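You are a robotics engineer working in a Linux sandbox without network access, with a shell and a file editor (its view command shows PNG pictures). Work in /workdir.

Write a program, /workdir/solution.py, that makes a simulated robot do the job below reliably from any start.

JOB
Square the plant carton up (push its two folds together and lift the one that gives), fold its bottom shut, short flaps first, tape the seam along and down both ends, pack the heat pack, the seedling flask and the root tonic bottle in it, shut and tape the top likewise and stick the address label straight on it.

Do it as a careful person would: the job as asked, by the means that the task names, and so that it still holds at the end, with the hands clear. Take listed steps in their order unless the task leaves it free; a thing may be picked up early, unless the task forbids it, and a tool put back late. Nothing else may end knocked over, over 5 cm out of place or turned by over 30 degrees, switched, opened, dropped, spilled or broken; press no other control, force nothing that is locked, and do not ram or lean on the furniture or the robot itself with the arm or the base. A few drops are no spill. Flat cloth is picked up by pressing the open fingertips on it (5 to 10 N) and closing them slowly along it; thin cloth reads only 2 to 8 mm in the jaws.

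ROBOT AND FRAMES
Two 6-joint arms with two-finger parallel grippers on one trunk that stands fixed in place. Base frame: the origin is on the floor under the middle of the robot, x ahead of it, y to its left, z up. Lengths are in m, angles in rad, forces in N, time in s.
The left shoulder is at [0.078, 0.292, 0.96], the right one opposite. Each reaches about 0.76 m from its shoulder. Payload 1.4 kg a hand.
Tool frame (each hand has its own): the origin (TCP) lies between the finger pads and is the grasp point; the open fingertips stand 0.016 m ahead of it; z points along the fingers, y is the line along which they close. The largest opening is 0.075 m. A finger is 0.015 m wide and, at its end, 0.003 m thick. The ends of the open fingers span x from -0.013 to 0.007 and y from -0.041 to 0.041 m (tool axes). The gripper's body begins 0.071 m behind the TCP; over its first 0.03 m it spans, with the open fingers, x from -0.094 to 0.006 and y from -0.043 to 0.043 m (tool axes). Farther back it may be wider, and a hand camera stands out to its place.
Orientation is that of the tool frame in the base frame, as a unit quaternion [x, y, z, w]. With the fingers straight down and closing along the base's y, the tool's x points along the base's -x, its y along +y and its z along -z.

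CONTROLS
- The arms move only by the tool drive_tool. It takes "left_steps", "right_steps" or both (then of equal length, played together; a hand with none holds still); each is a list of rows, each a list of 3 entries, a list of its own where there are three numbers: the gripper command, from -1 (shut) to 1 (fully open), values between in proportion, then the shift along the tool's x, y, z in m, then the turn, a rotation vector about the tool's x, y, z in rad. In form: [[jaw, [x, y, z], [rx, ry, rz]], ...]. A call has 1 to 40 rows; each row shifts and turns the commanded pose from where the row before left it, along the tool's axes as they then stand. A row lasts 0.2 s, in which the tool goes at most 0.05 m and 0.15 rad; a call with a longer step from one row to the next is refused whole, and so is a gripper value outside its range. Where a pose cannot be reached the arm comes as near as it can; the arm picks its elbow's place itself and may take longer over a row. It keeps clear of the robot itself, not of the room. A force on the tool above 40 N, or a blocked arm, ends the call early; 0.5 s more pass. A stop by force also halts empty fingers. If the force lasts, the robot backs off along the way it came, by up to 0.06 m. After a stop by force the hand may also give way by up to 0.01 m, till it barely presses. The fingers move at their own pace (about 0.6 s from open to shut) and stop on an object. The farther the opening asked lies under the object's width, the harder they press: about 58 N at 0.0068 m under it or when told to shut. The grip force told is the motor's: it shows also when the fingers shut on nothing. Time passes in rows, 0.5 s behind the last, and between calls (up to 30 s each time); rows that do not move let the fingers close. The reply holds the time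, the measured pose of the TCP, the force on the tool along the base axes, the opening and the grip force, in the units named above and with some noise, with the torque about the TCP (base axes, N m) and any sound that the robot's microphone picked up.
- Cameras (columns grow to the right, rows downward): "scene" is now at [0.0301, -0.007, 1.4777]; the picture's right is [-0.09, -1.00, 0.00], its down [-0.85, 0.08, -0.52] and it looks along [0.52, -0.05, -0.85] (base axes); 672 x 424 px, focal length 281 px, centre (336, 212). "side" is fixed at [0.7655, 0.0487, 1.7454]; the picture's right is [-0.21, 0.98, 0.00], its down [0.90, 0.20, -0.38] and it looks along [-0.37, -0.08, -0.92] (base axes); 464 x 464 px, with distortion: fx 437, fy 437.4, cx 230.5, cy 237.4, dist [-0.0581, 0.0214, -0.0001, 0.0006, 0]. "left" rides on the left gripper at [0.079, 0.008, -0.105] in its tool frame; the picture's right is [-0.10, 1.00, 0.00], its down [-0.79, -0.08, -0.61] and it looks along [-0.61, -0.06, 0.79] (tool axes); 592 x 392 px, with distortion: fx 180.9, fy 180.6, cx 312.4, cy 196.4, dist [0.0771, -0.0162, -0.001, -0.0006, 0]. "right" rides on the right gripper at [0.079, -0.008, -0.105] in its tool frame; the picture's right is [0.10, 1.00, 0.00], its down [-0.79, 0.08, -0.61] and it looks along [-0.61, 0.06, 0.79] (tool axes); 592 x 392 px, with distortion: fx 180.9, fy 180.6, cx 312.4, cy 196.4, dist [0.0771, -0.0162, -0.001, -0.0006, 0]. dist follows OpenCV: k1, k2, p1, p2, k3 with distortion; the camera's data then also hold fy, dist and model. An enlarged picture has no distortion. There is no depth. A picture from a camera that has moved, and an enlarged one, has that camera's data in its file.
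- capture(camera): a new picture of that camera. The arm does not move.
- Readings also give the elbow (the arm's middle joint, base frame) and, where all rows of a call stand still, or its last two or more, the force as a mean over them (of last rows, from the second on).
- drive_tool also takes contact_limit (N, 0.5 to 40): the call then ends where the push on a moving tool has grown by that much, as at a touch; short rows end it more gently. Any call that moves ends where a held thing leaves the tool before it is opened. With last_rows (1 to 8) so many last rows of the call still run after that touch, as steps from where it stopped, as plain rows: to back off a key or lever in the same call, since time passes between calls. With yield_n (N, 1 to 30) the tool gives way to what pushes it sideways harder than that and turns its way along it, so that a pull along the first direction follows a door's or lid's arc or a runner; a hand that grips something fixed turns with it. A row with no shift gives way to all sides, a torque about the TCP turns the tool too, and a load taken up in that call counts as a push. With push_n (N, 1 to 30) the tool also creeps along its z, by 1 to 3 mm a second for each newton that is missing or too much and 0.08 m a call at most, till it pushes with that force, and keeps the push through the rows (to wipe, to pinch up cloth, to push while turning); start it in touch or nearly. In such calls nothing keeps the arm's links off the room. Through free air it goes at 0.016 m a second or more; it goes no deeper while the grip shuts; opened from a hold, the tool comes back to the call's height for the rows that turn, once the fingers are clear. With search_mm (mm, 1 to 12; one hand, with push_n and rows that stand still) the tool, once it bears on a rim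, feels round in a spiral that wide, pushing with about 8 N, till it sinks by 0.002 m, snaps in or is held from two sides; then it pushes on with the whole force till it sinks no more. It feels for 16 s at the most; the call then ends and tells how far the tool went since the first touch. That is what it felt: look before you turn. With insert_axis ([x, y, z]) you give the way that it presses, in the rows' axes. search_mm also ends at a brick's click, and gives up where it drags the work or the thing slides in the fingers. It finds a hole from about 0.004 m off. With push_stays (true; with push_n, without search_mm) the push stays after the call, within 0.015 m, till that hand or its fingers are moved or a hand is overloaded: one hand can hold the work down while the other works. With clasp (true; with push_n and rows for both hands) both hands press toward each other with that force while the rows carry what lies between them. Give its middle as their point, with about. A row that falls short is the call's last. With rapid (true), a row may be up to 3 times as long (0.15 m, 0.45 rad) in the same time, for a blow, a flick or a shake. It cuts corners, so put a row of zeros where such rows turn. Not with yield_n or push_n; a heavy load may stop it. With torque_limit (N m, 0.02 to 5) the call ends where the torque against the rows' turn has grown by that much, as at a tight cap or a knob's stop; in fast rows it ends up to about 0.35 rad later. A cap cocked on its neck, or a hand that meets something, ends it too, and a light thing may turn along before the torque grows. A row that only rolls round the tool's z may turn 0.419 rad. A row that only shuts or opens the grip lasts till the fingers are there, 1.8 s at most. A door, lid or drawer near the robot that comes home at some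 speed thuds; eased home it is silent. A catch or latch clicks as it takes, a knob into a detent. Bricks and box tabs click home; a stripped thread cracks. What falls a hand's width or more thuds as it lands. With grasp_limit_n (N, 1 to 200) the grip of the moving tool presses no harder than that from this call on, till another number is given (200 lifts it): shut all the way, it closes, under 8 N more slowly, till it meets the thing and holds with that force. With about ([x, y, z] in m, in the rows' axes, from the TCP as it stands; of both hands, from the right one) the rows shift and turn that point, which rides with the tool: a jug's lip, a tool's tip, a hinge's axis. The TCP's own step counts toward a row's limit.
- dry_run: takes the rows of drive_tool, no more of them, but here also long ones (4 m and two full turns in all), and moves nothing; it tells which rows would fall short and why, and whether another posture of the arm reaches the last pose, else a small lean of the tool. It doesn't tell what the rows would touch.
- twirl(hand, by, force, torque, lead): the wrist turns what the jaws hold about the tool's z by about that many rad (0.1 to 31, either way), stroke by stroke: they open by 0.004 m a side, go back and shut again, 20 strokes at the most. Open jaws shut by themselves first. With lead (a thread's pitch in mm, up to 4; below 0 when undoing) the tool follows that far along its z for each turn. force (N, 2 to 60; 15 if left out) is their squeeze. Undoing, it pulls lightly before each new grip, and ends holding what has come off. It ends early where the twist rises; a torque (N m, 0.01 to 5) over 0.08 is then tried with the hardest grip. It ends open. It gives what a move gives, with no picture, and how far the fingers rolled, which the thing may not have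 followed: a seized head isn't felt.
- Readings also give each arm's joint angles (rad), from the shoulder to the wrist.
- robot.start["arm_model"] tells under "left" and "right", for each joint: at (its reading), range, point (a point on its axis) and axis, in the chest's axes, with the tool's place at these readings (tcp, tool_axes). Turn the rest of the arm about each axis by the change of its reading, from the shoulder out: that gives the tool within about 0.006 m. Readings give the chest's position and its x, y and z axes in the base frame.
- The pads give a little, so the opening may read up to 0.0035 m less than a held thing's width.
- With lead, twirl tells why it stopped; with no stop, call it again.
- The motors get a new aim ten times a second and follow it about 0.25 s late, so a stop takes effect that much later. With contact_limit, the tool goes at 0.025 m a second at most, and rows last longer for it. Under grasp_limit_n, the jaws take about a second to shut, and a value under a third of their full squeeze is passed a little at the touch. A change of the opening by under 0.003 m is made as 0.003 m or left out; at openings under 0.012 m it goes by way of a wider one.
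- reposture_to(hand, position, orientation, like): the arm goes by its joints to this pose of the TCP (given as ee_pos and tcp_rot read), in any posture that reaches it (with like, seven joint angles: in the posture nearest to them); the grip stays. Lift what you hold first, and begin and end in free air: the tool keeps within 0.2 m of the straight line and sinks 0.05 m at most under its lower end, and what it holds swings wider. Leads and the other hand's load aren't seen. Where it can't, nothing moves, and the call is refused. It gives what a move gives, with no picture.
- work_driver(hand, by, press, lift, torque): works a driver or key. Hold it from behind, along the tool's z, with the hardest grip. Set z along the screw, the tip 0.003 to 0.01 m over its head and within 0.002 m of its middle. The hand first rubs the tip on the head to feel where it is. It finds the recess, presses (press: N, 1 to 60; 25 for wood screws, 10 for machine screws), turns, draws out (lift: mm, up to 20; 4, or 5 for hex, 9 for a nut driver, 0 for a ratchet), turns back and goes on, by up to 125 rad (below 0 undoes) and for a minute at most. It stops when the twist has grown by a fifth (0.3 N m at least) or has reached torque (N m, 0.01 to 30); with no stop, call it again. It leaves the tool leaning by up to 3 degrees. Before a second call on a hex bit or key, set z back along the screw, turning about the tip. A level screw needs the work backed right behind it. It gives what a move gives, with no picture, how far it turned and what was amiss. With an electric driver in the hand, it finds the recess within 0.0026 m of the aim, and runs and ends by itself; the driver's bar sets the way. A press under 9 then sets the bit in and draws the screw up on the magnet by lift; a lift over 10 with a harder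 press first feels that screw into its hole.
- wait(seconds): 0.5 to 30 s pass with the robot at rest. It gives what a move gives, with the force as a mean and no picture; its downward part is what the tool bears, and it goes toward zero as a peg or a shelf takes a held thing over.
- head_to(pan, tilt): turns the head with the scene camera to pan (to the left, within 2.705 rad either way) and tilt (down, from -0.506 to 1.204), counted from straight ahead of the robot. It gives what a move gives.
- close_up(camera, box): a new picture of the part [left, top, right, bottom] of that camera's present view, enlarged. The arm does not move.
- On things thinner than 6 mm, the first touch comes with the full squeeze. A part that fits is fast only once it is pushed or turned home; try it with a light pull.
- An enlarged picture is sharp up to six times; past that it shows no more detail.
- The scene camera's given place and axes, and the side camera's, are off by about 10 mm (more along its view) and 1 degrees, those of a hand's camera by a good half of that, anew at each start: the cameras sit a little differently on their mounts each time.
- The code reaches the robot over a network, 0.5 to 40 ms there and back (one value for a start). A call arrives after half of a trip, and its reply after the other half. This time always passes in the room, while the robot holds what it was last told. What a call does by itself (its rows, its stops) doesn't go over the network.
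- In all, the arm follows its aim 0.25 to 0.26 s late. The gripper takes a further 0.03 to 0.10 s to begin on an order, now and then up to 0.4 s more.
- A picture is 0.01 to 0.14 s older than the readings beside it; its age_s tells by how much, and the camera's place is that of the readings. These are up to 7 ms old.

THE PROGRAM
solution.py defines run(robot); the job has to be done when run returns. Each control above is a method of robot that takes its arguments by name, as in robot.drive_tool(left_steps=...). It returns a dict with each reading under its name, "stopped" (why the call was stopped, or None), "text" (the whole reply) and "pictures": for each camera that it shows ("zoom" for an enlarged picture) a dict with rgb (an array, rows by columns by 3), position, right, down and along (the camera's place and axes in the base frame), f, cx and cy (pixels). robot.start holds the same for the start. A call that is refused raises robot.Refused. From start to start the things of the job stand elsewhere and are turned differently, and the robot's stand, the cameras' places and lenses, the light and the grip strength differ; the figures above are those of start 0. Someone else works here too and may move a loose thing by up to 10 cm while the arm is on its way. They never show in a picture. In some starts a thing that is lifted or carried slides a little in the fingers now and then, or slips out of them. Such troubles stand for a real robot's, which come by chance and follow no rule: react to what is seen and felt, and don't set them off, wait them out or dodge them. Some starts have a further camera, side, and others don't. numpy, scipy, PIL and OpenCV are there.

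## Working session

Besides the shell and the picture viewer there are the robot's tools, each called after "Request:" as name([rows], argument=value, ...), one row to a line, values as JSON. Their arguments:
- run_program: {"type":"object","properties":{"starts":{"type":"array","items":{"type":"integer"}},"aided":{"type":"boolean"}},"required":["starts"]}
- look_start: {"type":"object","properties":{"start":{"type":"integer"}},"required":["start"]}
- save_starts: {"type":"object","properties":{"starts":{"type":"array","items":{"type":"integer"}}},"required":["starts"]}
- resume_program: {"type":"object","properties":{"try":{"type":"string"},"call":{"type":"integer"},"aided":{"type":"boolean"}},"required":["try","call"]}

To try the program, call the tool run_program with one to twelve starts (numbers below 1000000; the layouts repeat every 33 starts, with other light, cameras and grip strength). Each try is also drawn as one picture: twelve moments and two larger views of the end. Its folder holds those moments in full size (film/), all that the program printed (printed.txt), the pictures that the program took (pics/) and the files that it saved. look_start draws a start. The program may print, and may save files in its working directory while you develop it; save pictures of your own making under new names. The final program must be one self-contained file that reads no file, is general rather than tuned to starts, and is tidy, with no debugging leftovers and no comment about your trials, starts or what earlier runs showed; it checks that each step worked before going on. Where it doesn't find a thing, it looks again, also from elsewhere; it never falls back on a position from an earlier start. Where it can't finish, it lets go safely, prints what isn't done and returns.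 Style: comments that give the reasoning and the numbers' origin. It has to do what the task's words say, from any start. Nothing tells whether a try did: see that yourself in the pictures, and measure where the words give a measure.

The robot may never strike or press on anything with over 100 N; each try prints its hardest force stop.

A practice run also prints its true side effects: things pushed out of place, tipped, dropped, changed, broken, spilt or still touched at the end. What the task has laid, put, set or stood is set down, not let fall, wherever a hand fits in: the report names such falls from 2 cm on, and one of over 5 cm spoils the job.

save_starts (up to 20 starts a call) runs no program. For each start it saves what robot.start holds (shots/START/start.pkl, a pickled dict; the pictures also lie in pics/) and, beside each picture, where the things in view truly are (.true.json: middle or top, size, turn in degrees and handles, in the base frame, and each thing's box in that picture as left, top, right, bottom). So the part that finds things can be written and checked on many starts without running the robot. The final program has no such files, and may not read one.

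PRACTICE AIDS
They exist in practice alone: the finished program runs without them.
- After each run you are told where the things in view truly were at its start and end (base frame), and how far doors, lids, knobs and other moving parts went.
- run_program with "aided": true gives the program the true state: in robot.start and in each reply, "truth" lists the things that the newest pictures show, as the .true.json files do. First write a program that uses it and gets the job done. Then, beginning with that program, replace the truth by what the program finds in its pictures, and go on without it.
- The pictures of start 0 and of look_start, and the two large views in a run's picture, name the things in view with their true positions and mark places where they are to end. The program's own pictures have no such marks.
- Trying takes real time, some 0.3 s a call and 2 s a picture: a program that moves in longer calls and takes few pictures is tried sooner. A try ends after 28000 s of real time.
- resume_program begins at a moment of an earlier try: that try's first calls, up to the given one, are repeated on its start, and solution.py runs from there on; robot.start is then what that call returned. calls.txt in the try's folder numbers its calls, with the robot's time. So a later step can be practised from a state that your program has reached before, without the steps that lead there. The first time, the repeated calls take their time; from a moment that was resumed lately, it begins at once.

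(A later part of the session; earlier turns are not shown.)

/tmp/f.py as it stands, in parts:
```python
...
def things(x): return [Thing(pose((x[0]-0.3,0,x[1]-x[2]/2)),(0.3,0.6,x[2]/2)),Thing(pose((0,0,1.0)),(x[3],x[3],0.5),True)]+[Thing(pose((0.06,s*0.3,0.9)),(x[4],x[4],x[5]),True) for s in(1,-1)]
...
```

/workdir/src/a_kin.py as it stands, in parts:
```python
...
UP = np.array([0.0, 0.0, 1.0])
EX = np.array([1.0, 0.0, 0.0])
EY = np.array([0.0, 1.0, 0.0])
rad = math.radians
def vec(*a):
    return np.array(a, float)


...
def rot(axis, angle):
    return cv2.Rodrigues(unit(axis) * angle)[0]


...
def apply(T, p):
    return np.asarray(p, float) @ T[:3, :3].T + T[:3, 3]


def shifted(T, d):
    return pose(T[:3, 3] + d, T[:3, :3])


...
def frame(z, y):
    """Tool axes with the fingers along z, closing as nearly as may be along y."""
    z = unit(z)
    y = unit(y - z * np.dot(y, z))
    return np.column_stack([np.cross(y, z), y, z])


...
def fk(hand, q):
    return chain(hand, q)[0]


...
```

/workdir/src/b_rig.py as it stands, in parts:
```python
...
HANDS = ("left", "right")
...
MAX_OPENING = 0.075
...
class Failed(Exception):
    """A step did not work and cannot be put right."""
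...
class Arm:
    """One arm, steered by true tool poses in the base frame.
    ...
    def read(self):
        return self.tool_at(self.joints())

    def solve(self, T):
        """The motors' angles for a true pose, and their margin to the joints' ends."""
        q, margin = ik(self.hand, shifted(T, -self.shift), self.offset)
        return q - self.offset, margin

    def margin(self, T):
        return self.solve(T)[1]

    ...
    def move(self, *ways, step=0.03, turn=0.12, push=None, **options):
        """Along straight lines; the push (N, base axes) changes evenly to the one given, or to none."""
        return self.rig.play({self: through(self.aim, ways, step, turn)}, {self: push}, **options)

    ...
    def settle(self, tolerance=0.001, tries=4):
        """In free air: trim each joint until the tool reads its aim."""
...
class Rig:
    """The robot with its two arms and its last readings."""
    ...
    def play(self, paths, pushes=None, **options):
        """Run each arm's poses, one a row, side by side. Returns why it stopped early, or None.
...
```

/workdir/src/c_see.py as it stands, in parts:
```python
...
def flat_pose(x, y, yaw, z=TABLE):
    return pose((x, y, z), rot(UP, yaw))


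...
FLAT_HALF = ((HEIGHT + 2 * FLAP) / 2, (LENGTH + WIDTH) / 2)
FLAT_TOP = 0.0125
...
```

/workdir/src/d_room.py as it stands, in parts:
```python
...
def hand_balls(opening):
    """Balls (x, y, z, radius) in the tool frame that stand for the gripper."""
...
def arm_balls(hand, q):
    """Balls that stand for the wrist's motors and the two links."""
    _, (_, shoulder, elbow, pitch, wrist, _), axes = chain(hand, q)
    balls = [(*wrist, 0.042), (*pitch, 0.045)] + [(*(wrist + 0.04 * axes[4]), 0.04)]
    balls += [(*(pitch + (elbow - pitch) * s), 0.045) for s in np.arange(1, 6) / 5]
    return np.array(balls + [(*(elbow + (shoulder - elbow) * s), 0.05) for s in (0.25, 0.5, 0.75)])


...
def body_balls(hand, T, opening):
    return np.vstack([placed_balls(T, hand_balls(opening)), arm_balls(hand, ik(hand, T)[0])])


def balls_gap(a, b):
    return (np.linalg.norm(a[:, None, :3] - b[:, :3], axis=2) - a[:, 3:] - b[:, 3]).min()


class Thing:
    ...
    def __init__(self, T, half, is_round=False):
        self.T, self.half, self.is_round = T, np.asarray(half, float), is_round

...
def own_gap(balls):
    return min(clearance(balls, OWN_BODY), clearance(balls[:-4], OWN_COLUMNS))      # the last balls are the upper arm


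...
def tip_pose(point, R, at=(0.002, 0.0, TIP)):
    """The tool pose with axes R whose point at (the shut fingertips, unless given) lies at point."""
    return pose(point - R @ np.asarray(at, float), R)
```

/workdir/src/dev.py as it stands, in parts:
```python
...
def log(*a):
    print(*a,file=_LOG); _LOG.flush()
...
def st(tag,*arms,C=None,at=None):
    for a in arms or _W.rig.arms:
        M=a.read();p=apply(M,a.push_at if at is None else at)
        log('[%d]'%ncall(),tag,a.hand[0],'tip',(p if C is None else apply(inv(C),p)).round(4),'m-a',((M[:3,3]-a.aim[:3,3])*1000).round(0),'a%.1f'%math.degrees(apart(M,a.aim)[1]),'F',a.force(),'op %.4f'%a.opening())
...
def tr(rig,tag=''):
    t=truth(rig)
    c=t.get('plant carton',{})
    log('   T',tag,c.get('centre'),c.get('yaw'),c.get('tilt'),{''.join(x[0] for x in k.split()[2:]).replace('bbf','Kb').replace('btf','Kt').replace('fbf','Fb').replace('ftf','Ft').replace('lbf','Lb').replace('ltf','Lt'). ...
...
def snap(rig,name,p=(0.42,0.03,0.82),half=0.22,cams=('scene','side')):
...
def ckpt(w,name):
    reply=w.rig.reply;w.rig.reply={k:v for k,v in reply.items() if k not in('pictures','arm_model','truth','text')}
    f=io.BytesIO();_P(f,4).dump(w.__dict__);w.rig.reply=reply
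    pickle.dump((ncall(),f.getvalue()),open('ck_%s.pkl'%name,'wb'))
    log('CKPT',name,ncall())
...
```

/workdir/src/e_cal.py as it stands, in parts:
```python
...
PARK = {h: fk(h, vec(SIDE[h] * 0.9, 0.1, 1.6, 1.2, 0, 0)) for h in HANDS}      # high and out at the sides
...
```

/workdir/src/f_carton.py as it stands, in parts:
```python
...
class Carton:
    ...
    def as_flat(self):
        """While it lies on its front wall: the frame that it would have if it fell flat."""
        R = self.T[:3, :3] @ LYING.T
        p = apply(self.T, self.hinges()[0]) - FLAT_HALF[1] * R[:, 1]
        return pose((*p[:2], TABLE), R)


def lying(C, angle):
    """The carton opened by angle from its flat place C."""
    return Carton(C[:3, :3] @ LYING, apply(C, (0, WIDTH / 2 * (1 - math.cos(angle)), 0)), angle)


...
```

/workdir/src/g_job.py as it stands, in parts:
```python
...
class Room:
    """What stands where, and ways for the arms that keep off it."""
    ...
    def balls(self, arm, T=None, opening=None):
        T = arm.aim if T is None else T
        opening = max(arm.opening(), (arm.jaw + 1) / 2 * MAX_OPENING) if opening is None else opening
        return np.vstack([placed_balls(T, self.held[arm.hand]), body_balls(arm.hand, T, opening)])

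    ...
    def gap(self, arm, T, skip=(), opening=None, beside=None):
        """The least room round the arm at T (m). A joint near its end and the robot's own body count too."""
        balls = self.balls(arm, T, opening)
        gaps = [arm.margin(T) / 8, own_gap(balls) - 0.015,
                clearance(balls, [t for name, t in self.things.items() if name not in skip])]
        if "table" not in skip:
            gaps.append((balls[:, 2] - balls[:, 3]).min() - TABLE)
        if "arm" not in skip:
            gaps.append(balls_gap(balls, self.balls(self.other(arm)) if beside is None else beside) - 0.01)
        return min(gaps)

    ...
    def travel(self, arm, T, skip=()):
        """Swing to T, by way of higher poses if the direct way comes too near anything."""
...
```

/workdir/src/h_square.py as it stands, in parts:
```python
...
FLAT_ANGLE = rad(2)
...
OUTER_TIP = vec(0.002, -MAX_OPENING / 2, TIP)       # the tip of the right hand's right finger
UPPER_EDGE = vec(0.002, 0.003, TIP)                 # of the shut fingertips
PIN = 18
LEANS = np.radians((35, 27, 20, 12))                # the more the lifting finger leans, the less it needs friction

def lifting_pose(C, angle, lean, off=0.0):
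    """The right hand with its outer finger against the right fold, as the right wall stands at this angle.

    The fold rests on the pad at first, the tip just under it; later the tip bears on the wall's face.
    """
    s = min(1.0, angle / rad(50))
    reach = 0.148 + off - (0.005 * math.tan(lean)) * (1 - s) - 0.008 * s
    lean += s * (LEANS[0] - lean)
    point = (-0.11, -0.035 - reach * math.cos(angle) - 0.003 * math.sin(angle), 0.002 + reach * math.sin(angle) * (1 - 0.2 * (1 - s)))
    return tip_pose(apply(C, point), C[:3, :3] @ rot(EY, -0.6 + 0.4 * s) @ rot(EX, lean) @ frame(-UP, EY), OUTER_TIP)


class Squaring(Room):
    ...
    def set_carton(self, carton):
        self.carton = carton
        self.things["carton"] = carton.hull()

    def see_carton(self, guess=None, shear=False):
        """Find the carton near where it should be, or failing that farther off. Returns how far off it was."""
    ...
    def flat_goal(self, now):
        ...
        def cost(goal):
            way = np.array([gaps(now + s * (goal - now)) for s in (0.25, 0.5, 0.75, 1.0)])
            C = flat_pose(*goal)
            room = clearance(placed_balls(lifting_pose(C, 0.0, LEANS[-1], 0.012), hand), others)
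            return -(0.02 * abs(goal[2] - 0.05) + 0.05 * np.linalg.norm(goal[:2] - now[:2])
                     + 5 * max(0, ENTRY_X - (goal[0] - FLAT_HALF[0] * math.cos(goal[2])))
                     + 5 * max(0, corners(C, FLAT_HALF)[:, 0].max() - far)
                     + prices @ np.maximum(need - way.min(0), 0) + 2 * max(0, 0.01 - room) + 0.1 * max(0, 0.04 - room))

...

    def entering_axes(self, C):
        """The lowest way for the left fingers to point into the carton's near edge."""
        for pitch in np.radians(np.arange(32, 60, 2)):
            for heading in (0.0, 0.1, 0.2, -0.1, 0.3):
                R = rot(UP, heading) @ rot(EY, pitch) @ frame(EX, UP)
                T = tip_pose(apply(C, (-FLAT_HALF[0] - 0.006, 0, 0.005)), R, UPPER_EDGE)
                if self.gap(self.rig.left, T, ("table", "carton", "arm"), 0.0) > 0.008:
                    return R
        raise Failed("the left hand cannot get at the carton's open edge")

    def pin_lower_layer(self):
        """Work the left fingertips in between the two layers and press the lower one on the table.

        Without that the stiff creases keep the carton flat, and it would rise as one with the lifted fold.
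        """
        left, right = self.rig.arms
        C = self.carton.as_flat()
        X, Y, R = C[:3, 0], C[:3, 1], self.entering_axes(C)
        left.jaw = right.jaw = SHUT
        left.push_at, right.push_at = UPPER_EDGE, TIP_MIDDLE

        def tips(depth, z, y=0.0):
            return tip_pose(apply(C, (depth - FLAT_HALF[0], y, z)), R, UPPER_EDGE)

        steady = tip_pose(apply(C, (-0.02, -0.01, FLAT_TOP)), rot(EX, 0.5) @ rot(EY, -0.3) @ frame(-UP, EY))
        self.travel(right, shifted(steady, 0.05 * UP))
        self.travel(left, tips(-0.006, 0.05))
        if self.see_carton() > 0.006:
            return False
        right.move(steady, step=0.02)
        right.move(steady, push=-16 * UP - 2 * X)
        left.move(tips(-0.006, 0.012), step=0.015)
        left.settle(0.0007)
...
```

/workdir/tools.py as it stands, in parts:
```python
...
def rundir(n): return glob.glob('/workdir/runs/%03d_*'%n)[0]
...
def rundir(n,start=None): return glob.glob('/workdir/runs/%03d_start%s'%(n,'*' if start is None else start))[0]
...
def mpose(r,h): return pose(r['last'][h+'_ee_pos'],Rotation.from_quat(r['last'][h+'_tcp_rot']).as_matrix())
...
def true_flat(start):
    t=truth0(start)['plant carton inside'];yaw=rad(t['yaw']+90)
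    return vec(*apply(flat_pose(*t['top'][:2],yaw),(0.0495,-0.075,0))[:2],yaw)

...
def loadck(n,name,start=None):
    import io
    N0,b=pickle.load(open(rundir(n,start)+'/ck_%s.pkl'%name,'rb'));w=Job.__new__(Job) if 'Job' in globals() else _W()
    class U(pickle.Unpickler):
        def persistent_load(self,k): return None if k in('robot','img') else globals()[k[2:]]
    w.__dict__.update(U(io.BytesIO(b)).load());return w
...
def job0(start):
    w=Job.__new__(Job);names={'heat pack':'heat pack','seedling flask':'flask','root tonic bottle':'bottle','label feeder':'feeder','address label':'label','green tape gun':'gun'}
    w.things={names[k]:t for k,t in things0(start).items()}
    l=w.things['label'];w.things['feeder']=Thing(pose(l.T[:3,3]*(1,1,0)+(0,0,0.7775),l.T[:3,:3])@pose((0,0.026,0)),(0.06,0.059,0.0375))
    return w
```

```bash
cd /workdir; R=$(./last); cat $R/log.txt | cut -c1-220; ./mont 2 800 $R/s_*.png
```

```text
{'heat pack': [0.599, 0.22, 0.751], 'flask': [0.448, 0.237, 0.779], 'bottle': [0.717, 0.217, 0.781], 'label': [0.591, -0.26, 0.815], 'gun': [0.523, 0.373, 0.769], 'feeder': [0.611, -0.276, 0.778]}
[48] flat [ 0.4784 -0.023   0.066 ] [ 0.505  -0.018   0.0375]
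[51] carton False [ 0.4809 -0.0236  0.7461] 2.0 fill 0.995 off 0.0025
[60] flat [ 0.5065 -0.0173  0.0481] [ 0.5065 -0.0173  0.0481]
   T  [0.497, 0.055, 0.742] -87.0 0 {}
CKPT laid 60
[64] carton False [ 0.5059 -0.0166  0.7461] 2.0 fill 0.970 off 0.0006
[80] entered [-0.1071 -0.0045  0.0096]
  !! call 81 drive_tool None ['left hand out of reach, approached as far as the arm can: row 3 (row 3: the arm would meet the other arm; short by 0.032 m and 0.087 rad)']
[81] pinned [-0.112  -0.0051  0.0005]
True
   T  [0.509, 0.059, 0.742] -87.0 0 {'Kb': -4.0, 'Kt': 0.0, 'bw': 178.0, 'Fb': -0.0, 'Ft': 0.0, 'Lb': 0.3, 'Lt': -0.0, 'lw': 2.0, 'Rb': -0.1}
CKPT pinned 85
  !! call 86 drive_tool None ['right hand out of reach, approached as far as the arm can: row 3 (row 3: the arm would meet the other arm; short by 0.01 m and 0.035 rad)']
  !! call 87 drive_tool None ['right hand out of reach, approached as far as the arm can: row 1 (row 1: the arm would meet the other arm; short by 0.027 m and 0.087 rad)']
  !! call 88 drive_tool None ['right hand out of reach, approached as far as the arm can: row 1 (row 1: the arm would meet the other arm; short by 0.006 m and 0.035 rad)']
[88] down r tip [-0.06   -0.1073  0.0502] m-a [0. 0. 0.] a0.0 F [ 5.1  2.9 -1.2] op 0.0748
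  !! call 89 drive_tool None ['right hand out of reach, approached as far as the arm can: row 1 (row 1: the arm would meet the other arm; short by 0.005 m and 0.017 rad)']
[89] touch l tip [-0.1115 -0.0057  0.0007] m-a [-0.  0.  0.] a0.1 F [-2.   0.6 11.3] op 0.0000
[89] touch r tip [-0.0599 -0.1073  0.0502] m-a [0. 0. 0.] a0.0 F [ 4.9  2.6 -1. ] op 0.0748
  !! call 90 drive_tool None ['right hand out of reach, approached as far as the arm can: row 1 (row 1: the arm would meet the other arm; short by 0.033 m and 0.14 rad)']
[90] arc8 l tip [-0.1115 -0.0057  0.0007] m-a [-0.  0.  0.] a0.1 F [-1.3 -0.6 10.3] op 0.0000
[90] arc8 r tip [-0.0599 -0.1074  0.0502] m-a [0. 0. 0.] a0.0 F [ 4.6  2.  -2.3] op 0.0748
   T  [0.509, 0.059, 0.742] -87.0 0 {'Kb': -3.8, 'Kt': 0.0, 'bw': 177.9, 'Fb': -0.0, 'Ft': 0.0, 'Lb': 0.3, 'Lt': -0.0, 'lw': 2.1, 'Rb': -0.1}
  !! call 93 drive_tool None ['right hand out of reach, approached as far as the arm can: row 1 (row 1: the arm would meet the other arm; short by 0.031 m and 0.105 rad)']
[93] arc20 l tip [-0.1115 -0.0057  0.0007] m-a [-0.  0.  0.] a0.1 F [-1.8 -0.5 10.7] op 0.0000
[93] arc20 r tip [-0.0599 -0.1074  0.0502] m-a [0. 0. 0.] a0.0 F [ 4.6  3.8 -1.3] op 0.0748
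   T  [0.509, 0.059, 0.742] -87.0 0 {'Kb': -3.8, 'Kt': 0.0, 'bw': 177.9, 'Fb': -0.0, 'Ft': 0.0, 'Lb': 0.3, 'Lt': -0.0, 'lw': 2.1, 'Rb': -0.1}
[96] arc44 l tip [-0.113  -0.007   0.0007] m-a [-2. -1.  0.] a0.4 F [-3.7 -0.9 10.7] op 0.0000
[96] arc44 r tip [-0.1072 -0.1237  0.1119] m-a [ 1. 13. 15.] a3.9 F [-4.  -0.3 -1.3] op 0.0748
   T  [0.511, 0.059, 0.742] -87.0 0 {'Kb': -1.2, 'Kt': 0.0, 'bw': 177.9, 'Fb': -0.0, 'Ft': 0.0, 'Lb': 0.3, 'Lt': -0.0, 'lw': 2.1, 'Rb': -0.1}
[99] arc80 l tip [-0.1129 -0.0069  0.0007] m-a [-2. -1.  0.] a0.3 F [-3.9 -1.9 10.4] op 0.0000
[99] arc80 r tip [-0.1102 -0.0521  0.1482] m-a [-2.  9.  9.] a2.6 F [-4.3 -2.2 -0.6] op 0.0748
   T  [0.511, 0.059, 0.742] -87.0 0 {'Kb': -1.2, 'Kt': 0.0, 'bw': 177.9, 'Fb': -0.0, 'Ft': 0.0, 'Lb': 0.3, 'Lt': -0.0, 'lw': 2.1, 'Rb': -0.1}
CKPT a80 101
```

View /tmp/a.png

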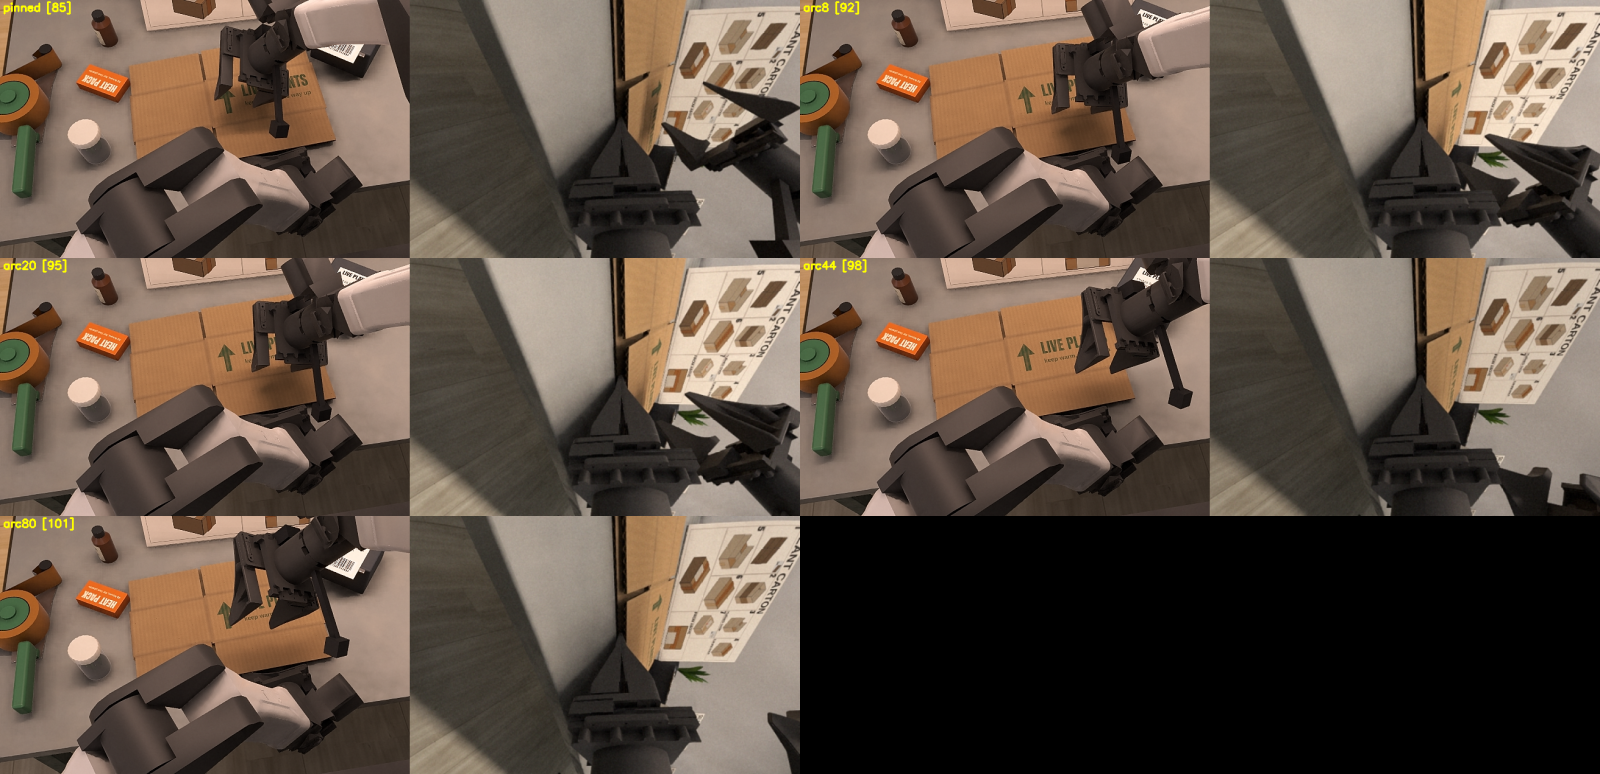

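```bash
cd /workdir; python3 - <<'E'
exec(open('tools.py').read())
for run,rng in ((30,range(79,100)),(22,range(100,135,3))):
  rec=pickle.load(open(rundir(run)+'/rec.pkl','rb'))
  for r in rec:
    if r['n'] in rng and r['name']=='drive_tool':
        m={h:mpose(r,h) for h in HANDS};op={h:r['last'][h+'_opening'] for h in HANDS}
        out=[]
        for a,b in ((m['left'],m['right']),(r['told']['left'],r['told']['right'])):
            A=body_balls('left',a,op['left']);B=body_balls('right',b,op['right'])
            D=np.linalg.norm(A[:,None,:3]-B[:,:3],axis=2)-A[:,3:]-B[:,3];i,j=np.unravel_index(D.argmin(),D.shape)
            out.append('%.0f (%d,%d)'%(D.min()*1000,i-len(A),j-len(B)))
        print(run,r['n'],out,'other arm' in r['r']['text'], np.degrees(math.atan2(m['left'][1,2],m['left'][0,2])).round(), np.degrees(math.asin(-m['left'][2,2])).round())
print(len(hand_balls(0)),len(arm_balls('left',np.zeros(6))))
E
```

```text
30 79 ['-6 (-29,-12)', '-32 (-20,-12)'] False 13.0 33.0
30 80 ['-7 (-29,-12)', '-25 (-20,-12)'] False 11.0 33.0
30 81 ['-5 (-29,-12)', '-10 (-9,-12)'] True 11.0 33.0
30 82 ['-1 (-29,-12)', '-8 (-29,-12)'] False 11.0 33.0
30 83 ['40 (-29,-12)', '49 (-29,-12)'] False 11.0 33.0
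30 86 ['-10 (-9,-12)', '19 (-33,-105)'] True 11.0 33.0
30 87 ['-10 (-9,-12)', '4 (-34,-77)'] True 11.0 33.0
30 88 ['-10 (-9,-12)', '2 (-34,-57)'] True 11.0 33.0
30 89 ['-10 (-9,-12)', '-2 (-34,-81)'] True 11.0 33.0
30 90 ['-10 (-9,-12)', '5 (-9,-12)'] True 11.0 33.0
30 93 ['-10 (-9,-12)', '17 (-9,-12)'] True 11.0 33.0
30 96 ['49 (-33,-131)', '42 (-33,-131)'] False 11.0 33.0
30 99 ['48 (-10,-12)', '44 (-10,-12)'] False 11.0 33.0
22 100 ['28 (-29,-12)', '-15 (-61,-12)'] False -7.0 35.0
22 103 ['22 (-29,-12)', '-13 (-56,-12)'] False -6.0 35.0
22 106 ['8 (-29,-12)', '-19 (-31,-12)'] False -1.0 34.0
22 109 ['7 (-29,-12)', '-16 (-35,-12)'] False -2.0 34.0
22 115 ['45 (-9,-12)', '98 (-9,-12)'] False -1.0 35.0
22 118 ['62 (-61,-125)', '121 (-33,-125)'] False -1.0 35.0
121 11
```

```bash
cd /workdir; python3 - <<'E'
s=open('src/g_job.py').read()
s=s.replace("if beside is None else beside) - 0.01)","if beside is None else beside) + 0.005)")
open('src/g_job.py','w').write(s)
s=open('src/h_square.py').read()
s=s.replace("def lifting_pose(C, angle, lean, off=0.0):","def lifting_pose(C, angle, lean, pitch, off=0.0):")
s=s.replace("rot(EY, -0.6 + 0.4 * s)","rot(EY, -pitch + s * (pitch - 0.2))")
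s=s.replace("lifting_pose(C, 0.0, LEANS[-1], 0.012)","lifting_pose(C, 0.0, LEANS[-1], 0.6, 0.012)")
a=s.index('    def entering_axes');b=s.index('    def pin_lower_layer')
s=s[:a]+'''    def opening_holds(self, C):
        """The left hand's axes, as low as may be, and the right hand's lean and pitch, all with room to work."""
        left, right = self.rig.arms
        lifts = [(lean, pitch) for lean in LEANS for pitch in (0.2, 0.4, 0.6)]
        rooms = [self.gap(right, lifting_pose(C, 0.0, *lift, 0.012), ("table", "carton", "arm"), MAX_OPENING) for lift in lifts]
        lifts = [lift for lift, room in zip(lifts, rooms) if room >= min(max(rooms), 0.008)]
        for pitch in np.radians(np.arange(32, 60, 2)):
            for heading in (-0.2, -0.1, 0.0, 0.1, 0.2):
                R = rot(UP, heading) @ rot(EY, pitch) @ frame(EX, UP)
                T = tip_pose(apply(C, (-FLAT_HALF[0] - 0.006, 0, 0.005)), R, UPPER_EDGE)
                if self.gap(left, T, ("table", "carton", "arm"), 0.0) > 0.008:
                    beside = self.balls(left, shifted(T, 0.02 * C[:3, 0]), 0.0)
                    for lift in lifts:
                        if all(balls_gap(self.balls(right, lifting_pose(C, rad(a), *lift), MAX_OPENING), beside) > 0.012
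                               for a in (0, 15, 30, 50, 90, 135)):
                            return R, lift
        raise Failed("the hands find no room at the flat carton")

'''+s[b:]
s=s.replace("def pin_lower_layer(self):","def pin_lower_layer(self, R):")
s=s.replace("X, Y, R = C[:3, 0], C[:3, 1], self.entering_axes(C)","X, Y = C[:3, 0], C[:3, 1]")
s=s.replace("steady = tip_pose(apply(C, (-0.02, -0.01, FLAT_TOP)), rot(EX, 0.5) @ rot(EY, -0.3) @ frame(-UP, EY))","steady = tip_pose(apply(C, (0.0, -0.015, FLAT_TOP)), rot(UP, 1.0) @ rot(EY, -0.5) @ frame(-UP, EY))")
s+='''
    def bend_walls(self, C, lift, start, end, shift=0.0):
        """Turn the right wall from start to end; meanwhile the left fingertips draw the carton to the right."""
        left, right = self.rig.arms
        Y = C[:3, 1]
        n = max(math.ceil(abs(end - start) / rad(3)), math.ceil(shift / 0.006))
        paths, pushes = {left: [], right: []}, {left: [], right: []}
        for s in np.arange(1, n + 1) / n:
            angle = start + s * (end - start)
            paths[left].append(shifted(left.aim, -s * shift * Y))
            pushes[left].append(-PIN * UP - (2 + 6 * (shift > 0)) * Y)
            paths[right].append(shifted(lifting_pose(C, angle, *lift), -s * shift * Y))
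            # The creases yield at about 3 N across the wall; a squeeze keeps the fold from slipping off the pad.
            pushes[right].append((3 * (UP * math.cos(angle) + Y * math.sin(angle)) + 6 * Y * max(0, math.cos(angle)) ** 4)
                                 * (end > start))
        self.rig.play(paths, pushes)
        return shifted(C, -shift * Y)
'''
open('src/h_square.py','w').write(s)
E
cat > exp/e23.py <<'E'
def main(w):
    rig,eyes=w.rig,w.eyes
    L,R=rig.arms
    C=w.carton.as_flat();Y=C[:3,1]
    RL,lift=w.opening_holds(C);log(RL[:,2],lift);lift=(LEANS[-1],0.6)
    log(w.pin_lower_layer(RL));tr(rig)
    w.see_carton();C=w.carton.as_flat();Y=C[:3,1]
    ckpt(w,'pinned')
    R.push_at=OUTER_TIP;T=lifting_pose(C,0,*lift,0.01)
    w.travel(R,shifted(T,0.05*UP));R.move(shifted(T,0.01*UP));R.settle()
    R.move(T,step=0.004);st('down',R,C=C)
    R.move(lifting_pose(C,0,*lift),step=0.003,push=6*Y);st('touch',C=C)
    for a,b,s in ((0,20,0),(20,44,0),(44,80,0),(80,90,0.08),(90,120,0),(120,50,0)):
        C=w.bend_walls(C,lift,rad(a),rad(b),s); st('arc%d'%b,C=C); snap(rig,'arc%d'%b,cams=('scene','left')); tr(rig)
    w.C=C;w.lift=lift
    ckpt(w,'a50')
E
./mk exp/e23.py 30 laid
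```

```text
resume try runs/030_start17 call 60
```

Request:
resume_program(try="runs/030_start17", call=60, aided=true)

```text
start 17: the program ran to its end; ended at 94 s after 0 calls; force stops 0; side effects: none; picture: runs/031_start17/film.png
truly, at the start (base frame, m): plant carton middle [0.467, 0.049, 0.742], turned -86.0 degrees; heat pack middle [0.593, 0.217, 0.751], turned 60.0 degrees; plant carton inside top [0.418, 0.046, 0.818], turned -86.0 degrees; seedling flask middle [0.442, 0.234, 0.779], turned 173.0 degrees; root tonic bottle middle [0.711, 0.214, 0.781], turned 143.0 degrees; address label middle [0.585, -0.263, 0.815], turned -128.0 degrees; plant carton back bottom flap middle [0.383, -0.106, 0.751], turned to 0.0 degrees (shut 90.0, open 0.0); plant carton front bottom flap middle [0.374, 0.044, 0.742], turned to 0.0 degrees (shut 90.0, open 0.0); plant carton left bottom flap middle [0.375, 0.079, 0.748], turned to 0.0 degrees (shut 90.0, open 0.0); plant carton back wall middle [0.477, -0.1, 0.751], turned to 178.0 degrees (shut 90.0, open 0.0); plant carton left wall middle [0.465, 0.085, 0.748], turned to 2.0 degrees (shut 90.0, open 0.0); plant carton back top flap middle [0.57, -0.094, 0.751], turned to 0.0 degrees (shut 90.0, open 0.0); plant carton front top flap middle [0.561, 0.055, 0.742], turned to 0.0 degrees (shut 90.0, open 0.0); plant carton left top flap middle [0.555, 0.09, 0.748], turned to 0.0 degrees (shut 90.0, open 0.0); green tape gun middle [0.517, 0.37, 0.769], turned 1.0 degrees
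truly, at the end (base frame, m): plant carton middle [0.497, 0.055, 0.742], turned -87.0 degrees; heat pack middle [0.593, 0.218, 0.751], turned 61.0 degrees; plant carton inside top [0.447, 0.053, 0.819], turned -87.0 degrees; seedling flask middle [0.442, 0.234, 0.779], turned 173.0 degrees; root tonic bottle middle [0.711, 0.214, 0.781], turned 143.0 degrees; address label middle [0.585, -0.263, 0.815], turned -128.0 degrees; pot deck middle [0.518, -0.595, 0.754], turned -2.0 degrees; parts block middle [0.408, -0.82, 0.748], turned -90.0 degrees; green tape gun middle [0.517, 0.37, 0.769], turned 1.0 degrees; level float middle [0.408, -0.863, 0.789], turned -90.0 degrees
truly, parts that move: plant carton back bottom flap turns from 90 (shut) to 0 (open) degrees: 0 at the start, 0 to 0.5 on the way, 0.5 at the end; plant carton front bottom flap turns from 90 (shut) to 0 (open) degrees: 0 at the start, 0 to 0 on the way, -0 at the end; plant carton left bottom flap turns from 90 (shut) to 0 (open) degrees: 0 at the start, 0 to 0.4 on the way, 0.4 at the end; plant carton back wall turns from 90 (shut) to 0 (open) degrees: 178 at the start, 178 to 178 on the way, 178 at the end; plant carton left wall turns from 90 (shut) to 0 (open) degrees: 2 at the start, 2 to 2 on the way, 2 at the end; plant carton back top flap turns from 90 (shut) to 0 (open) degrees: 0 at the start, 0 to 0 on the way, 0 at the end; plant carton front top flap turns from 90 (shut) to 0 (open) degrees: 0 at the start, 0 to 0 on the way, 0 at the end; plant carton left top flap turns from 90 (shut) to 0 (open) degrees: 0 at the start, 0 to 0 on the way, 0 at the end
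EXC         ~~~~~~~~~~~~~~~^^^
  File "solution.py", line 1134, in opening_holds
    raise Failed("the hands find no room at the flat carton")
<run_path>.Failed: the hands find no room at the flat carton
```

```bash
cd /workdir; R=$(./last); cat $R/log.txt | cut -c1-220; ./mont 2 800 $R/s_*.png
```

```text
Traceback (most recent call last):
  File "solution.py", line 1277, in run
    try: main(w)
         ~~~~^^^
  File "solution.py", line 1303, in main
    RL,lift=w.opening_holds(C);log(RL[:,2],lift);lift=(LEANS[-1],0.6)
            ~~~~~~~~~~~~~~~^^^
  File "solution.py", line 1134, in opening_holds
    raise Failed("the hands find no room at the flat carton")
<run_path>.Failed: the hands find no room at the flat carton
[ WARN:0@0.015] global loadsave.cpp:275 findDecoder imread_('/workdir/runs/031_start17/s_*.png'): can't open/read file: check file path/integrity
Traceback (most recent call last):
  File "/workdir/./mont", line 5, in <module>
    im=cv2.imread(f);im=cv2.resize(im,(W,im.shape[0]*W//im.shape[1]),interpolation=cv2.INTER_AREA)
                                         ^^^^^^^^
AttributeError: 'NoneType' object has no attribute 'shape'
```

View /tmp/a.png

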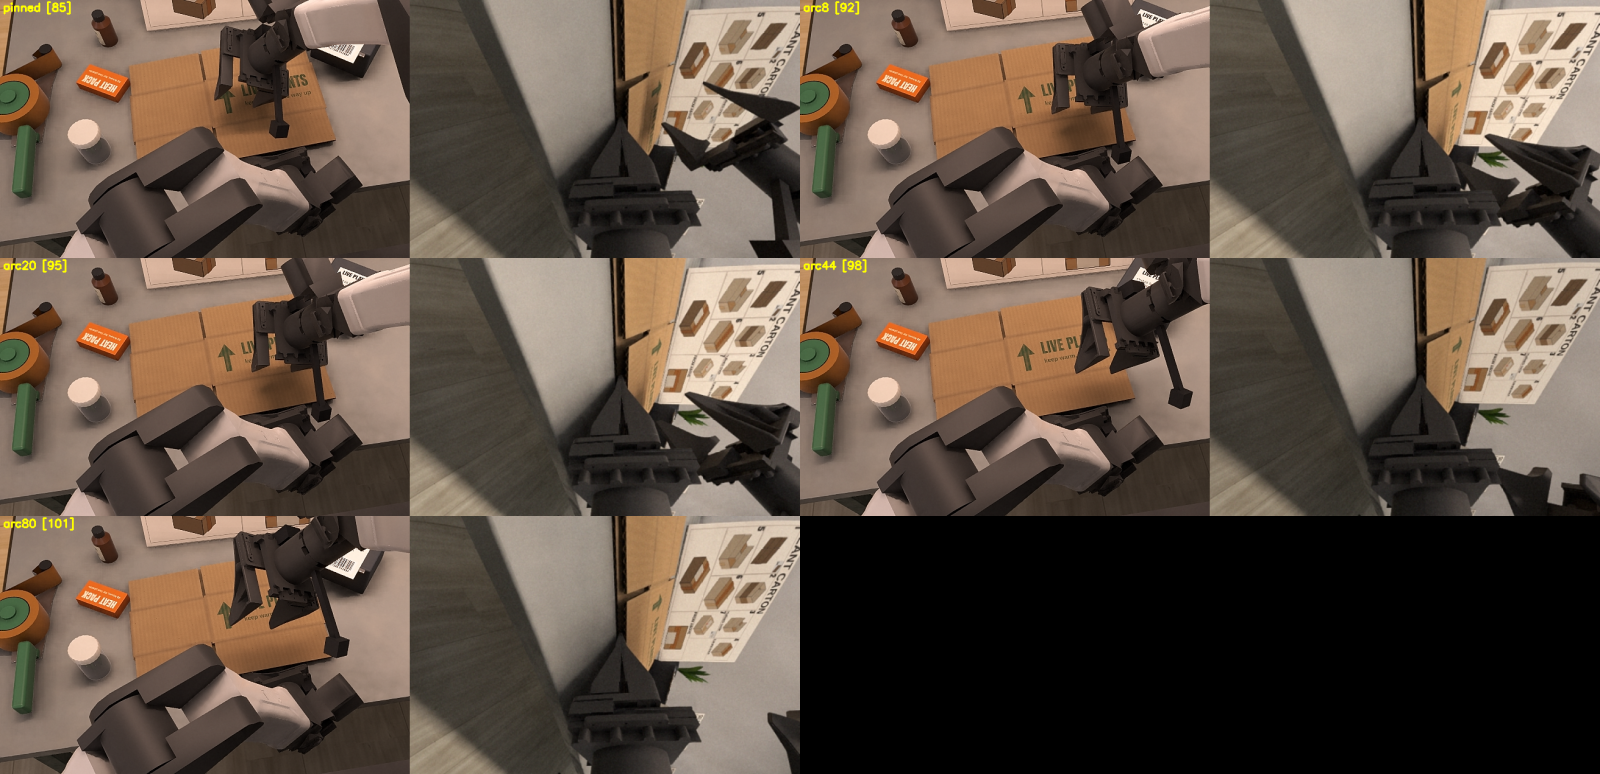

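```bash
cd /workdir; sed -i 's|^n,W=int|cv2.imwrite("/tmp/a.png",np.zeros((8,8,3),np.uint8))\nn,W=int|' mont
cat >> tools.py <<'E'
def offline(n,name,start=None):
    w=loadck(n,name,start);return w,w.rig.left,w.rig.right
E
python3 - <<'E'
exec(open('tools.py').read())
w,L,R=offline(30,'laid');C=w.carton.as_flat()
for p,h in ((34,0.1),(38,0),(40,-0.2),(40,-0.4)):
    RL=rot(UP,h)@rot(EY,rad(p))@frame(EX,UP)
    T=tip_pose(apply(C,(-0.137,0,0.005)),RL,UPPER_EDGE);b=w.balls(L,shifted(T,0.02*C[:3,0]),0)
    print(p,h,'gap %.3f'%w.gap(L,T,("table","carton","arm"),0))
    for lift in ((LEANS[0],0.2),(LEANS[-1],0.2),(LEANS[-1],0.6)):
        print('  ',np.round(lift,2),[int(1000*balls_gap(w.balls(R,lifting_pose(C,rad(a),*lift),0.075),b)) for a in (0,15,30,50,70,90,110,135)])
E
```

```text
34 0.1 gap 0.005
   [0.61 0.2 ] [39, 36, 43, 61, 63, 52, 23, 7]
   [0.21 0.2 ] [24, 32, 41, 61, 63, 52, 23, 7]
   [0.21 0.6 ] [-2, 17, 35, 61, 63, 52, 23, 7]
38 0 gap 0.007
   [0.61 0.2 ] [46, 41, 45, 65, 63, 57, 27, 5]
   [0.21 0.2 ] [28, 38, 43, 65, 63, 57, 27, 5]
   [0.21 0.6 ] [3, 20, 37, 65, 63, 57, 27, 5]
40 -0.2 gap 0.006
   [0.61 0.2 ] [63, 58, 60, 75, 74, 61, 44, 8]
   [0.21 0.2 ] [44, 55, 58, 75, 74, 61, 44, 8]
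   [0.21 0.6 ] [17, 34, 51, 75, 74, 61, 44, 8]
40 -0.4 gap 0.005
   [0.61 0.2 ] [82, 77, 77, 84, 89, 73, 45, 14]
   [0.21 0.2 ] [63, 72, 75, 84, 89, 73, 45, 14]
   [0.21 0.6 ] [35, 53, 69, 84, 89, 73, 45, 14]
```

```bash
cd /workdir; sed -i 's/MAX_OPENING), beside) > 0.012/MAX_OPENING), beside) > 0.002/' src/h_square.py
python3 - <<'E'
exec(open('tools.py').read())
w,L,R=offline(30,'laid');C=w.carton.as_flat()
RL,lift=w.opening_holds(C);z=RL[:,2];print(math.degrees(math.asin(-z[2])),math.atan2(z[1],z[0]),lift)
E
./mk exp/e23.py 30 laid
```

```text
32.0 0.19999999999999998 (np.float64(0.6108652381980153), 0.2)
resume try runs/030_start17 call 60
```

Request:
resume_program(try="runs/030_start17", call=60, aided=true)

```text
start 17: the program ran to its end; ended at 104 s after 2 calls; force stops 0; side effects: none; picture: runs/032_start17/film.png
truly, at the start (base frame, m): plant carton middle [0.467, 0.049, 0.742], turned -86.0 degrees; heat pack middle [0.593, 0.217, 0.751], turned 60.0 degrees; plant carton inside top [0.418, 0.046, 0.818], turned -86.0 degrees; seedling flask middle [0.442, 0.234, 0.779], turned 173.0 degrees; root tonic bottle middle [0.711, 0.214, 0.781], turned 143.0 degrees; address label middle [0.585, -0.263, 0.815], turned -128.0 degrees; plant carton back bottom flap middle [0.383, -0.106, 0.751], turned to 0.0 degrees (shut 90.0, open 0.0); plant carton front bottom flap middle [0.374, 0.044, 0.742], turned to 0.0 degrees (shut 90.0, open 0.0); plant carton left bottom flap middle [0.375, 0.079, 0.748], turned to 0.0 degrees (shut 90.0, open 0.0); plant carton back wall middle [0.477, -0.1, 0.751], turned to 178.0 degrees (shut 90.0, open 0.0); plant carton left wall middle [0.465, 0.085, 0.748], turned to 2.0 degrees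 (shut 90.0, open 0.0); plant carton back top flap middle [0.57, -0.094, 0.751], turned to 0.0 degrees (shut 90.0, open 0.0); plant carton front top flap middle [0.561, 0.055, 0.742], turned to 0.0 degrees (shut 90.0, open 0.0); plant carton left top flap middle [0.555, 0.09, 0.748], turned to 0.0 degrees (shut 90.0, open 0.0); green tape gun middle [0.517, 0.37, 0.769], turned 1.0 degrees
truly, at the end (base frame, m): plant carton middle [0.497, 0.055, 0.742], turned -87.0 degrees; heat pack middle [0.593, 0.218, 0.751], turned 61.0 degrees; plant carton inside top [0.447, 0.053, 0.819], turned -87.0 degrees; seedling flask middle [0.442, 0.234, 0.779], turned 173.0 degrees; root tonic bottle middle [0.711, 0.214, 0.781], turned 143.0 degrees; address label middle [0.585, -0.263, 0.815], turned -128.0 degrees; plant carton back wall middle [0.504, -0.095, 0.751], turned to 178.0 degrees (shut 90.0, open 0.0); plant carton back bottom flap middle [0.41, -0.099, 0.751], turned to 0.5 degrees (shut 90.0, open 0.0); plant carton back top flap middle [0.597, -0.091, 0.751], turned to 0.0 degrees (shut 90.0, open 0.0); plant carton left wall middle [0.495, 0.09, 0.748], turned to 2.0 degrees (shut 90.0, open 0.0); plant carton front bottom flap middle [0.403, 0.051, 0.742], turned to -0.0 degrees (shut 90.0, open 0.0); plant carton left bottom flap middle [0.406, 0.086, 0.748], turned to 0.4 degrees (shut 90.0, open 0.0); plant carton front top flap middle [0.591, 0.059, 0.742], turned to 0.0 degrees (shut 90.0, open 0.0); plant carton left top flap middle [0.585, 0.094, 0.748], turned to 0.0 degrees (shut 90.0, open 0.0); label feeder middle [0.605, -0.279, 0.777], turned -128.0 degrees; green tape gun middle [0.517, 0.37, 0.769], turned 1.0 degrees
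truly, parts that move: plant carton back bottom flap turns from 90 (shut) to 0 (open) degrees: 0 at the start, 0 to 0.5 on the way, 0.5 at the end; plant carton front bottom flap turns from 90 (shut) to 0 (open) degrees: 0 at the start, 0 to 0 on the way, -0 at the end; plant carton left bottom flap turns from 90 (shut) to 0 (open) degrees: 0 at the start, 0 to 0.4 on the way, 0.4 at the end; plant carton back wall turns from 90 (shut) to 0 (open) degrees: 178 at the start, 178 to 178 on the way, 178 at the end; plant carton left wall turns from 90 (shut) to 0 (open) degrees: 2 at the start, 2 to 2 on the way, 2 at the end; plant carton back top flap turns from 90 (shut) to 0 (open) degrees: 0 at the start, 0 to 0 on the way, 0 at the end; plant carton front top flap turns from 90 (shut) to 0 (open) degrees: 0 at the start, 0 to 0 on the way, 0 at the end; plant carton left top flap turns from 90 (shut) to 0 (open) degrees: 0 at the start, 0 to 0 on the way, 0 at the end
EXC ^^^^^^^^^^^^
  File "solution.py", line 998, in travel
    raise Failed("the %s arm was stopped on its way: %s" % (arm.hand, why))
<run_path>.Failed: the left arm was stopped on its way: out of reach
```

```bash
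cd /workdir; R=$(./last); cat $R/log.txt | cut -c1-200; ./mont 2 760 $R/s_*.png
```

```text
[ 0.8311  0.1685 -0.5299] (np.float64(0.6108652381980153), 0.2)
  !! call 62 drive_tool None ['left hand out of reach, approached as far as the arm can: row 19 (row 19: the arm would meet the other arm; short by 0.033 m and 0.105 rad)']
Traceback (most recent call last):
  File "solution.py", line 1277, in run
    try: main(w)
         ~~~~^^^
  File "solution.py", line 1304, in main
    log(w.pin_lower_layer(RL));tr(rig)
        ~~~~~~~~~~~~~~~~~^^^^
  File "solution.py", line 1152, in pin_lower_layer
    self.travel(left, tips(-0.006, 0.05))
    ~~~~~~~~~~~^^^^^^^^^^^^^^^^^^^^^^^^^^
  File "solution.py", line 998, in travel
    raise Failed("the %s arm was stopped on its way: %s" % (arm.hand, why))
<run_path>.Failed: the left arm was stopped on its way: out of reach
[ WARN:0@0.012] global loadsave.cpp:275 findDecoder imread_('/workdir/runs/032_start17/s_*.png'): can't open/read file: check file path/integrity
Traceback (most recent call last):
  File "/workdir/./mont", line 6, in <module>
    im=cv2.imread(f);im=cv2.resize(im,(W,im.shape[0]*W//im.shape[1]),interpolation=cv2.INTER_AREA)
                                         ^^^^^^^^
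AttributeError: 'NoneType' object has no attribute 'shape'
```

View /tmp/a.png

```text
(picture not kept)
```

```bash
cd /workdir; cat >> tools.py <<'E'

import traceback
WARN={}
def _warn(kind,v):
    fn=[f for f in traceback.extract_stack() if '/src/' in f.filename and '/b_rig' not in f.filename and '/g_job' not in f.filename]
    k=(fn[-1].name+':%d'%fn[-1].lineno if fn else '?',kind);WARN[k]=min(WARN.get(k,9),v)
def _setreply(rig):
    for a in rig.arms:
        T=fk(a.hand,a.solve(a.aim)[0]);rig.reply[a.hand+'_ee_pos']=T[:3,3];rig.reply[a.hand+'_tcp_rot']=Rotation.from_matrix(T[:3,:3]).as_quat()
        rig.reply[a.hand+'_opening']=max((a.jaw+1)/2*MAX_OPENING,getattr(a,'holds',0));rig.reply[a.hand+'_contact_force']=[0,0,0]
def _mockplay(self,paths,pushes=None,**o):
    w=self.job;n=max(len(p) for p in paths.values())
    for i in range(n):
        for a,p in paths.items(): a.aim=p[min(i,len(p)-1)]
        _setreply(self);B={a:w.balls(a) for a in self.arms}
        g=balls_gap(*B.values())
        if g<-0.004: _warn('arms',g)
        for a in paths:
            if a.margin(a.aim)<0.03: _warn(a.hand+' margin',a.margin(a.aim))
            if own_gap(B[a])<0.02: _warn(a.hand+' own',own_gap(B[a]))
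            for k,t in w.things.items():
                if k!='carton' and t.gap(B[a])<0.003: _warn(a.hand+' '+k,t.gap(B[a]))
    self.rows+=n+3
    return None
def mock(start=None,w=None):
    Rig.play=_mockplay
    if w is None:
        w=job0(start);things=w.things;rig=Rig.__new__(Rig);rig.reply={}
        for h in HANDS: rig.reply.update({h+'_ee_pos':PARK[h][:3,3],h+'_tcp_rot':Rotation.from_matrix(PARK[h][:3,:3]).as_quat(),h+'_opening':0.075})
        rig.left,rig.right=rig.arms=[Arm(rig,h) for h in HANDS];w.rig=rig;w.eyes=None;Room.__init__(w,rig);w.things=things
        w.set_carton(lying(flat_pose(*true_flat(start)),FLAT_ANGLE))
    w.rig.job=w;w.rig.rows=0
    def see(guess=None,shear=False):
        if guess is not None: w.set_carton(guess)
        return 0.0
    w.see_carton=see
    def sf(eyes):
        C=w.carton.as_flat();return vec(C[0,3],C[1,3],math.atan2(C[1,0],C[0,0])),None
    globals()['see_flat']=sf;globals()['note']=lambda *a:None
    WARN.clear();return w
def warns(): return '; '.join('%s %s %.3f'%(*k,v) for k,v in WARN.items())
E
python3 - <<'E'
exec(open('tools.py').read())
w,L,R=offline(30,'laid');C=w.carton.as_flat()
for p,h in ((32,0.2),(38,0),(40,-0.2)):
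    RL=rot(UP,h)@rot(EY,rad(p))@frame(EX,UP)
    bs=[w.balls(L,tip_pose(apply(C,(x,y,z)),RL,UPPER_EDGE),0) for x,y,z in((-0.137,0,0.05),(-0.11,-0.02,0.01),(-0.11,0.02,0.01))]
    for pt in ((0,-0.015),(0.04,-0.015)):
      for hd,pit,lean in ((1.0,0.5,0),(1.4,0.5,0),(1.4,0.7,0),(1.8,0.6,0),(0,0.3,0.5),(0.6,0.2,0.5),(0.6,0.1,0.8)):
        S=tip_pose(apply(C,(*pt,FLAT_TOP)),rot(EX,lean)@rot(UP,hd)@rot(EY,-pit)@frame(-UP,EY))
        print(p,h,pt,hd,pit,lean,[int(1000*balls_gap(w.balls(R,S,0),b)) for b in bs],'%.3f'%w.gap(R,S,('table','carton','arm'),0))
    break
E
```

```text
32 0.2 (0, -0.015) 1.0 0.5 0 [72, 43, 59] 0.086
32 0.2 (0, -0.015) 1.4 0.5 0 [84, 92, 89] 0.064
32 0.2 (0, -0.015) 1.4 0.7 0 [100, 83, 84] 0.059
32 0.2 (0, -0.015) 1.8 0.6 0 [75, 89, 106] 0.015
32 0.2 (0, -0.015) 0 0.3 0.5 [20, 15, 11] 0.070
32 0.2 (0, -0.015) 0.6 0.2 0.5 [57, 25, 41] 0.082
32 0.2 (0, -0.015) 0.6 0.1 0.8 [80, 36, 60] 0.054
32 0.2 (0.04, -0.015) 1.0 0.5 0 [75, 81, 92] 0.062
32 0.2 (0.04, -0.015) 1.4 0.5 0 [66, 78, 111] 0.034
32 0.2 (0.04, -0.015) 1.4 0.7 0 [87, 102, 122] 0.029
32 0.2 (0.04, -0.015) 1.8 0.6 0 [26, 43, 67] -0.001
32 0.2 (0.04, -0.015) 0 0.3 0.5 [56, 50, 47] 0.069
32 0.2 (0.04, -0.015) 0.6 0.2 0.5 [81, 64, 74] 0.046
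32 0.2 (0.04, -0.015) 0.6 0.1 0.8 [82, 74, 90] 0.044
```

```bash
cd /workdir; python3 - <<'E'
exec(open('tools.py').read())
rec=pickle.load(open(rundir(32)+'/rec.pkl','rb'))
r=rec[-1];print(len(r['args']['left_steps']))
m={h:mpose(r,h) for h in HANDS};op={h:r['last'][h+'_opening'] for h in HANDS}
A=body_balls('left',m['left'],op['left']);B=body_balls('right',m['right'],op['right'])
D=np.linalg.norm(A[:,None,:3]-B[:,:3],axis=2)-A[:,3:]-B[:,3]
for k in np.argsort(D.ravel())[:6]:
    i,j=np.unravel_index(k,D.shape);print(D[i,j],i-len(A),j-len(B),A[i],B[j])
print(m,op)
E
```

```text
26
0.01981154551261448 -35 -33 [0.4596 0.0466 0.9345 0.01  ] [0.4869 0.0186 0.9275 0.01  ]
0.022895976624214803 -36 -33 [0.4479 0.0344 0.9189 0.01  ] [0.4869 0.0186 0.9275 0.01  ]
0.025645388431196334 -51 -33 [0.4598 0.0379 0.9147 0.    ] [0.4869 0.0186 0.9275 0.01  ]
0.02644065828664946 -36 -29 [0.4479 0.0344 0.9189 0.01  ] [ 0.4751 -0.003   0.9141  0.01  ]
0.02735522623974846 -9 -11 [0.4204 0.0229 1.0141 0.04  ] [ 0.4774 -0.0665  0.9871  0.042 ]
0.028050587519993425 -46 -33 [0.475  0.0539 0.935  0.    ] [0.4869 0.0186 0.9275 0.01  ]
{'left': array([[-0.6698,  0.5054,  0.5441,  0.4506],
       [ 0.738 ,  0.5346,  0.4119,  0.1475],
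       [-0.0827,  0.6773, -0.731 ,  0.8793],
       [ 0.    ,  0.    ,  0.    ,  1.    ]]), 'right': array([[-0.4215, -0.8705,  0.254 ,  0.5011],
       [-0.7706,  0.4915,  0.4057, -0.0329],
       [-0.478 , -0.0247, -0.878 ,  0.8201],
       [ 0.    ,  0.    ,  0.    ,  1.    ]])} {'left': 0.0, 'right': 0.0}
```

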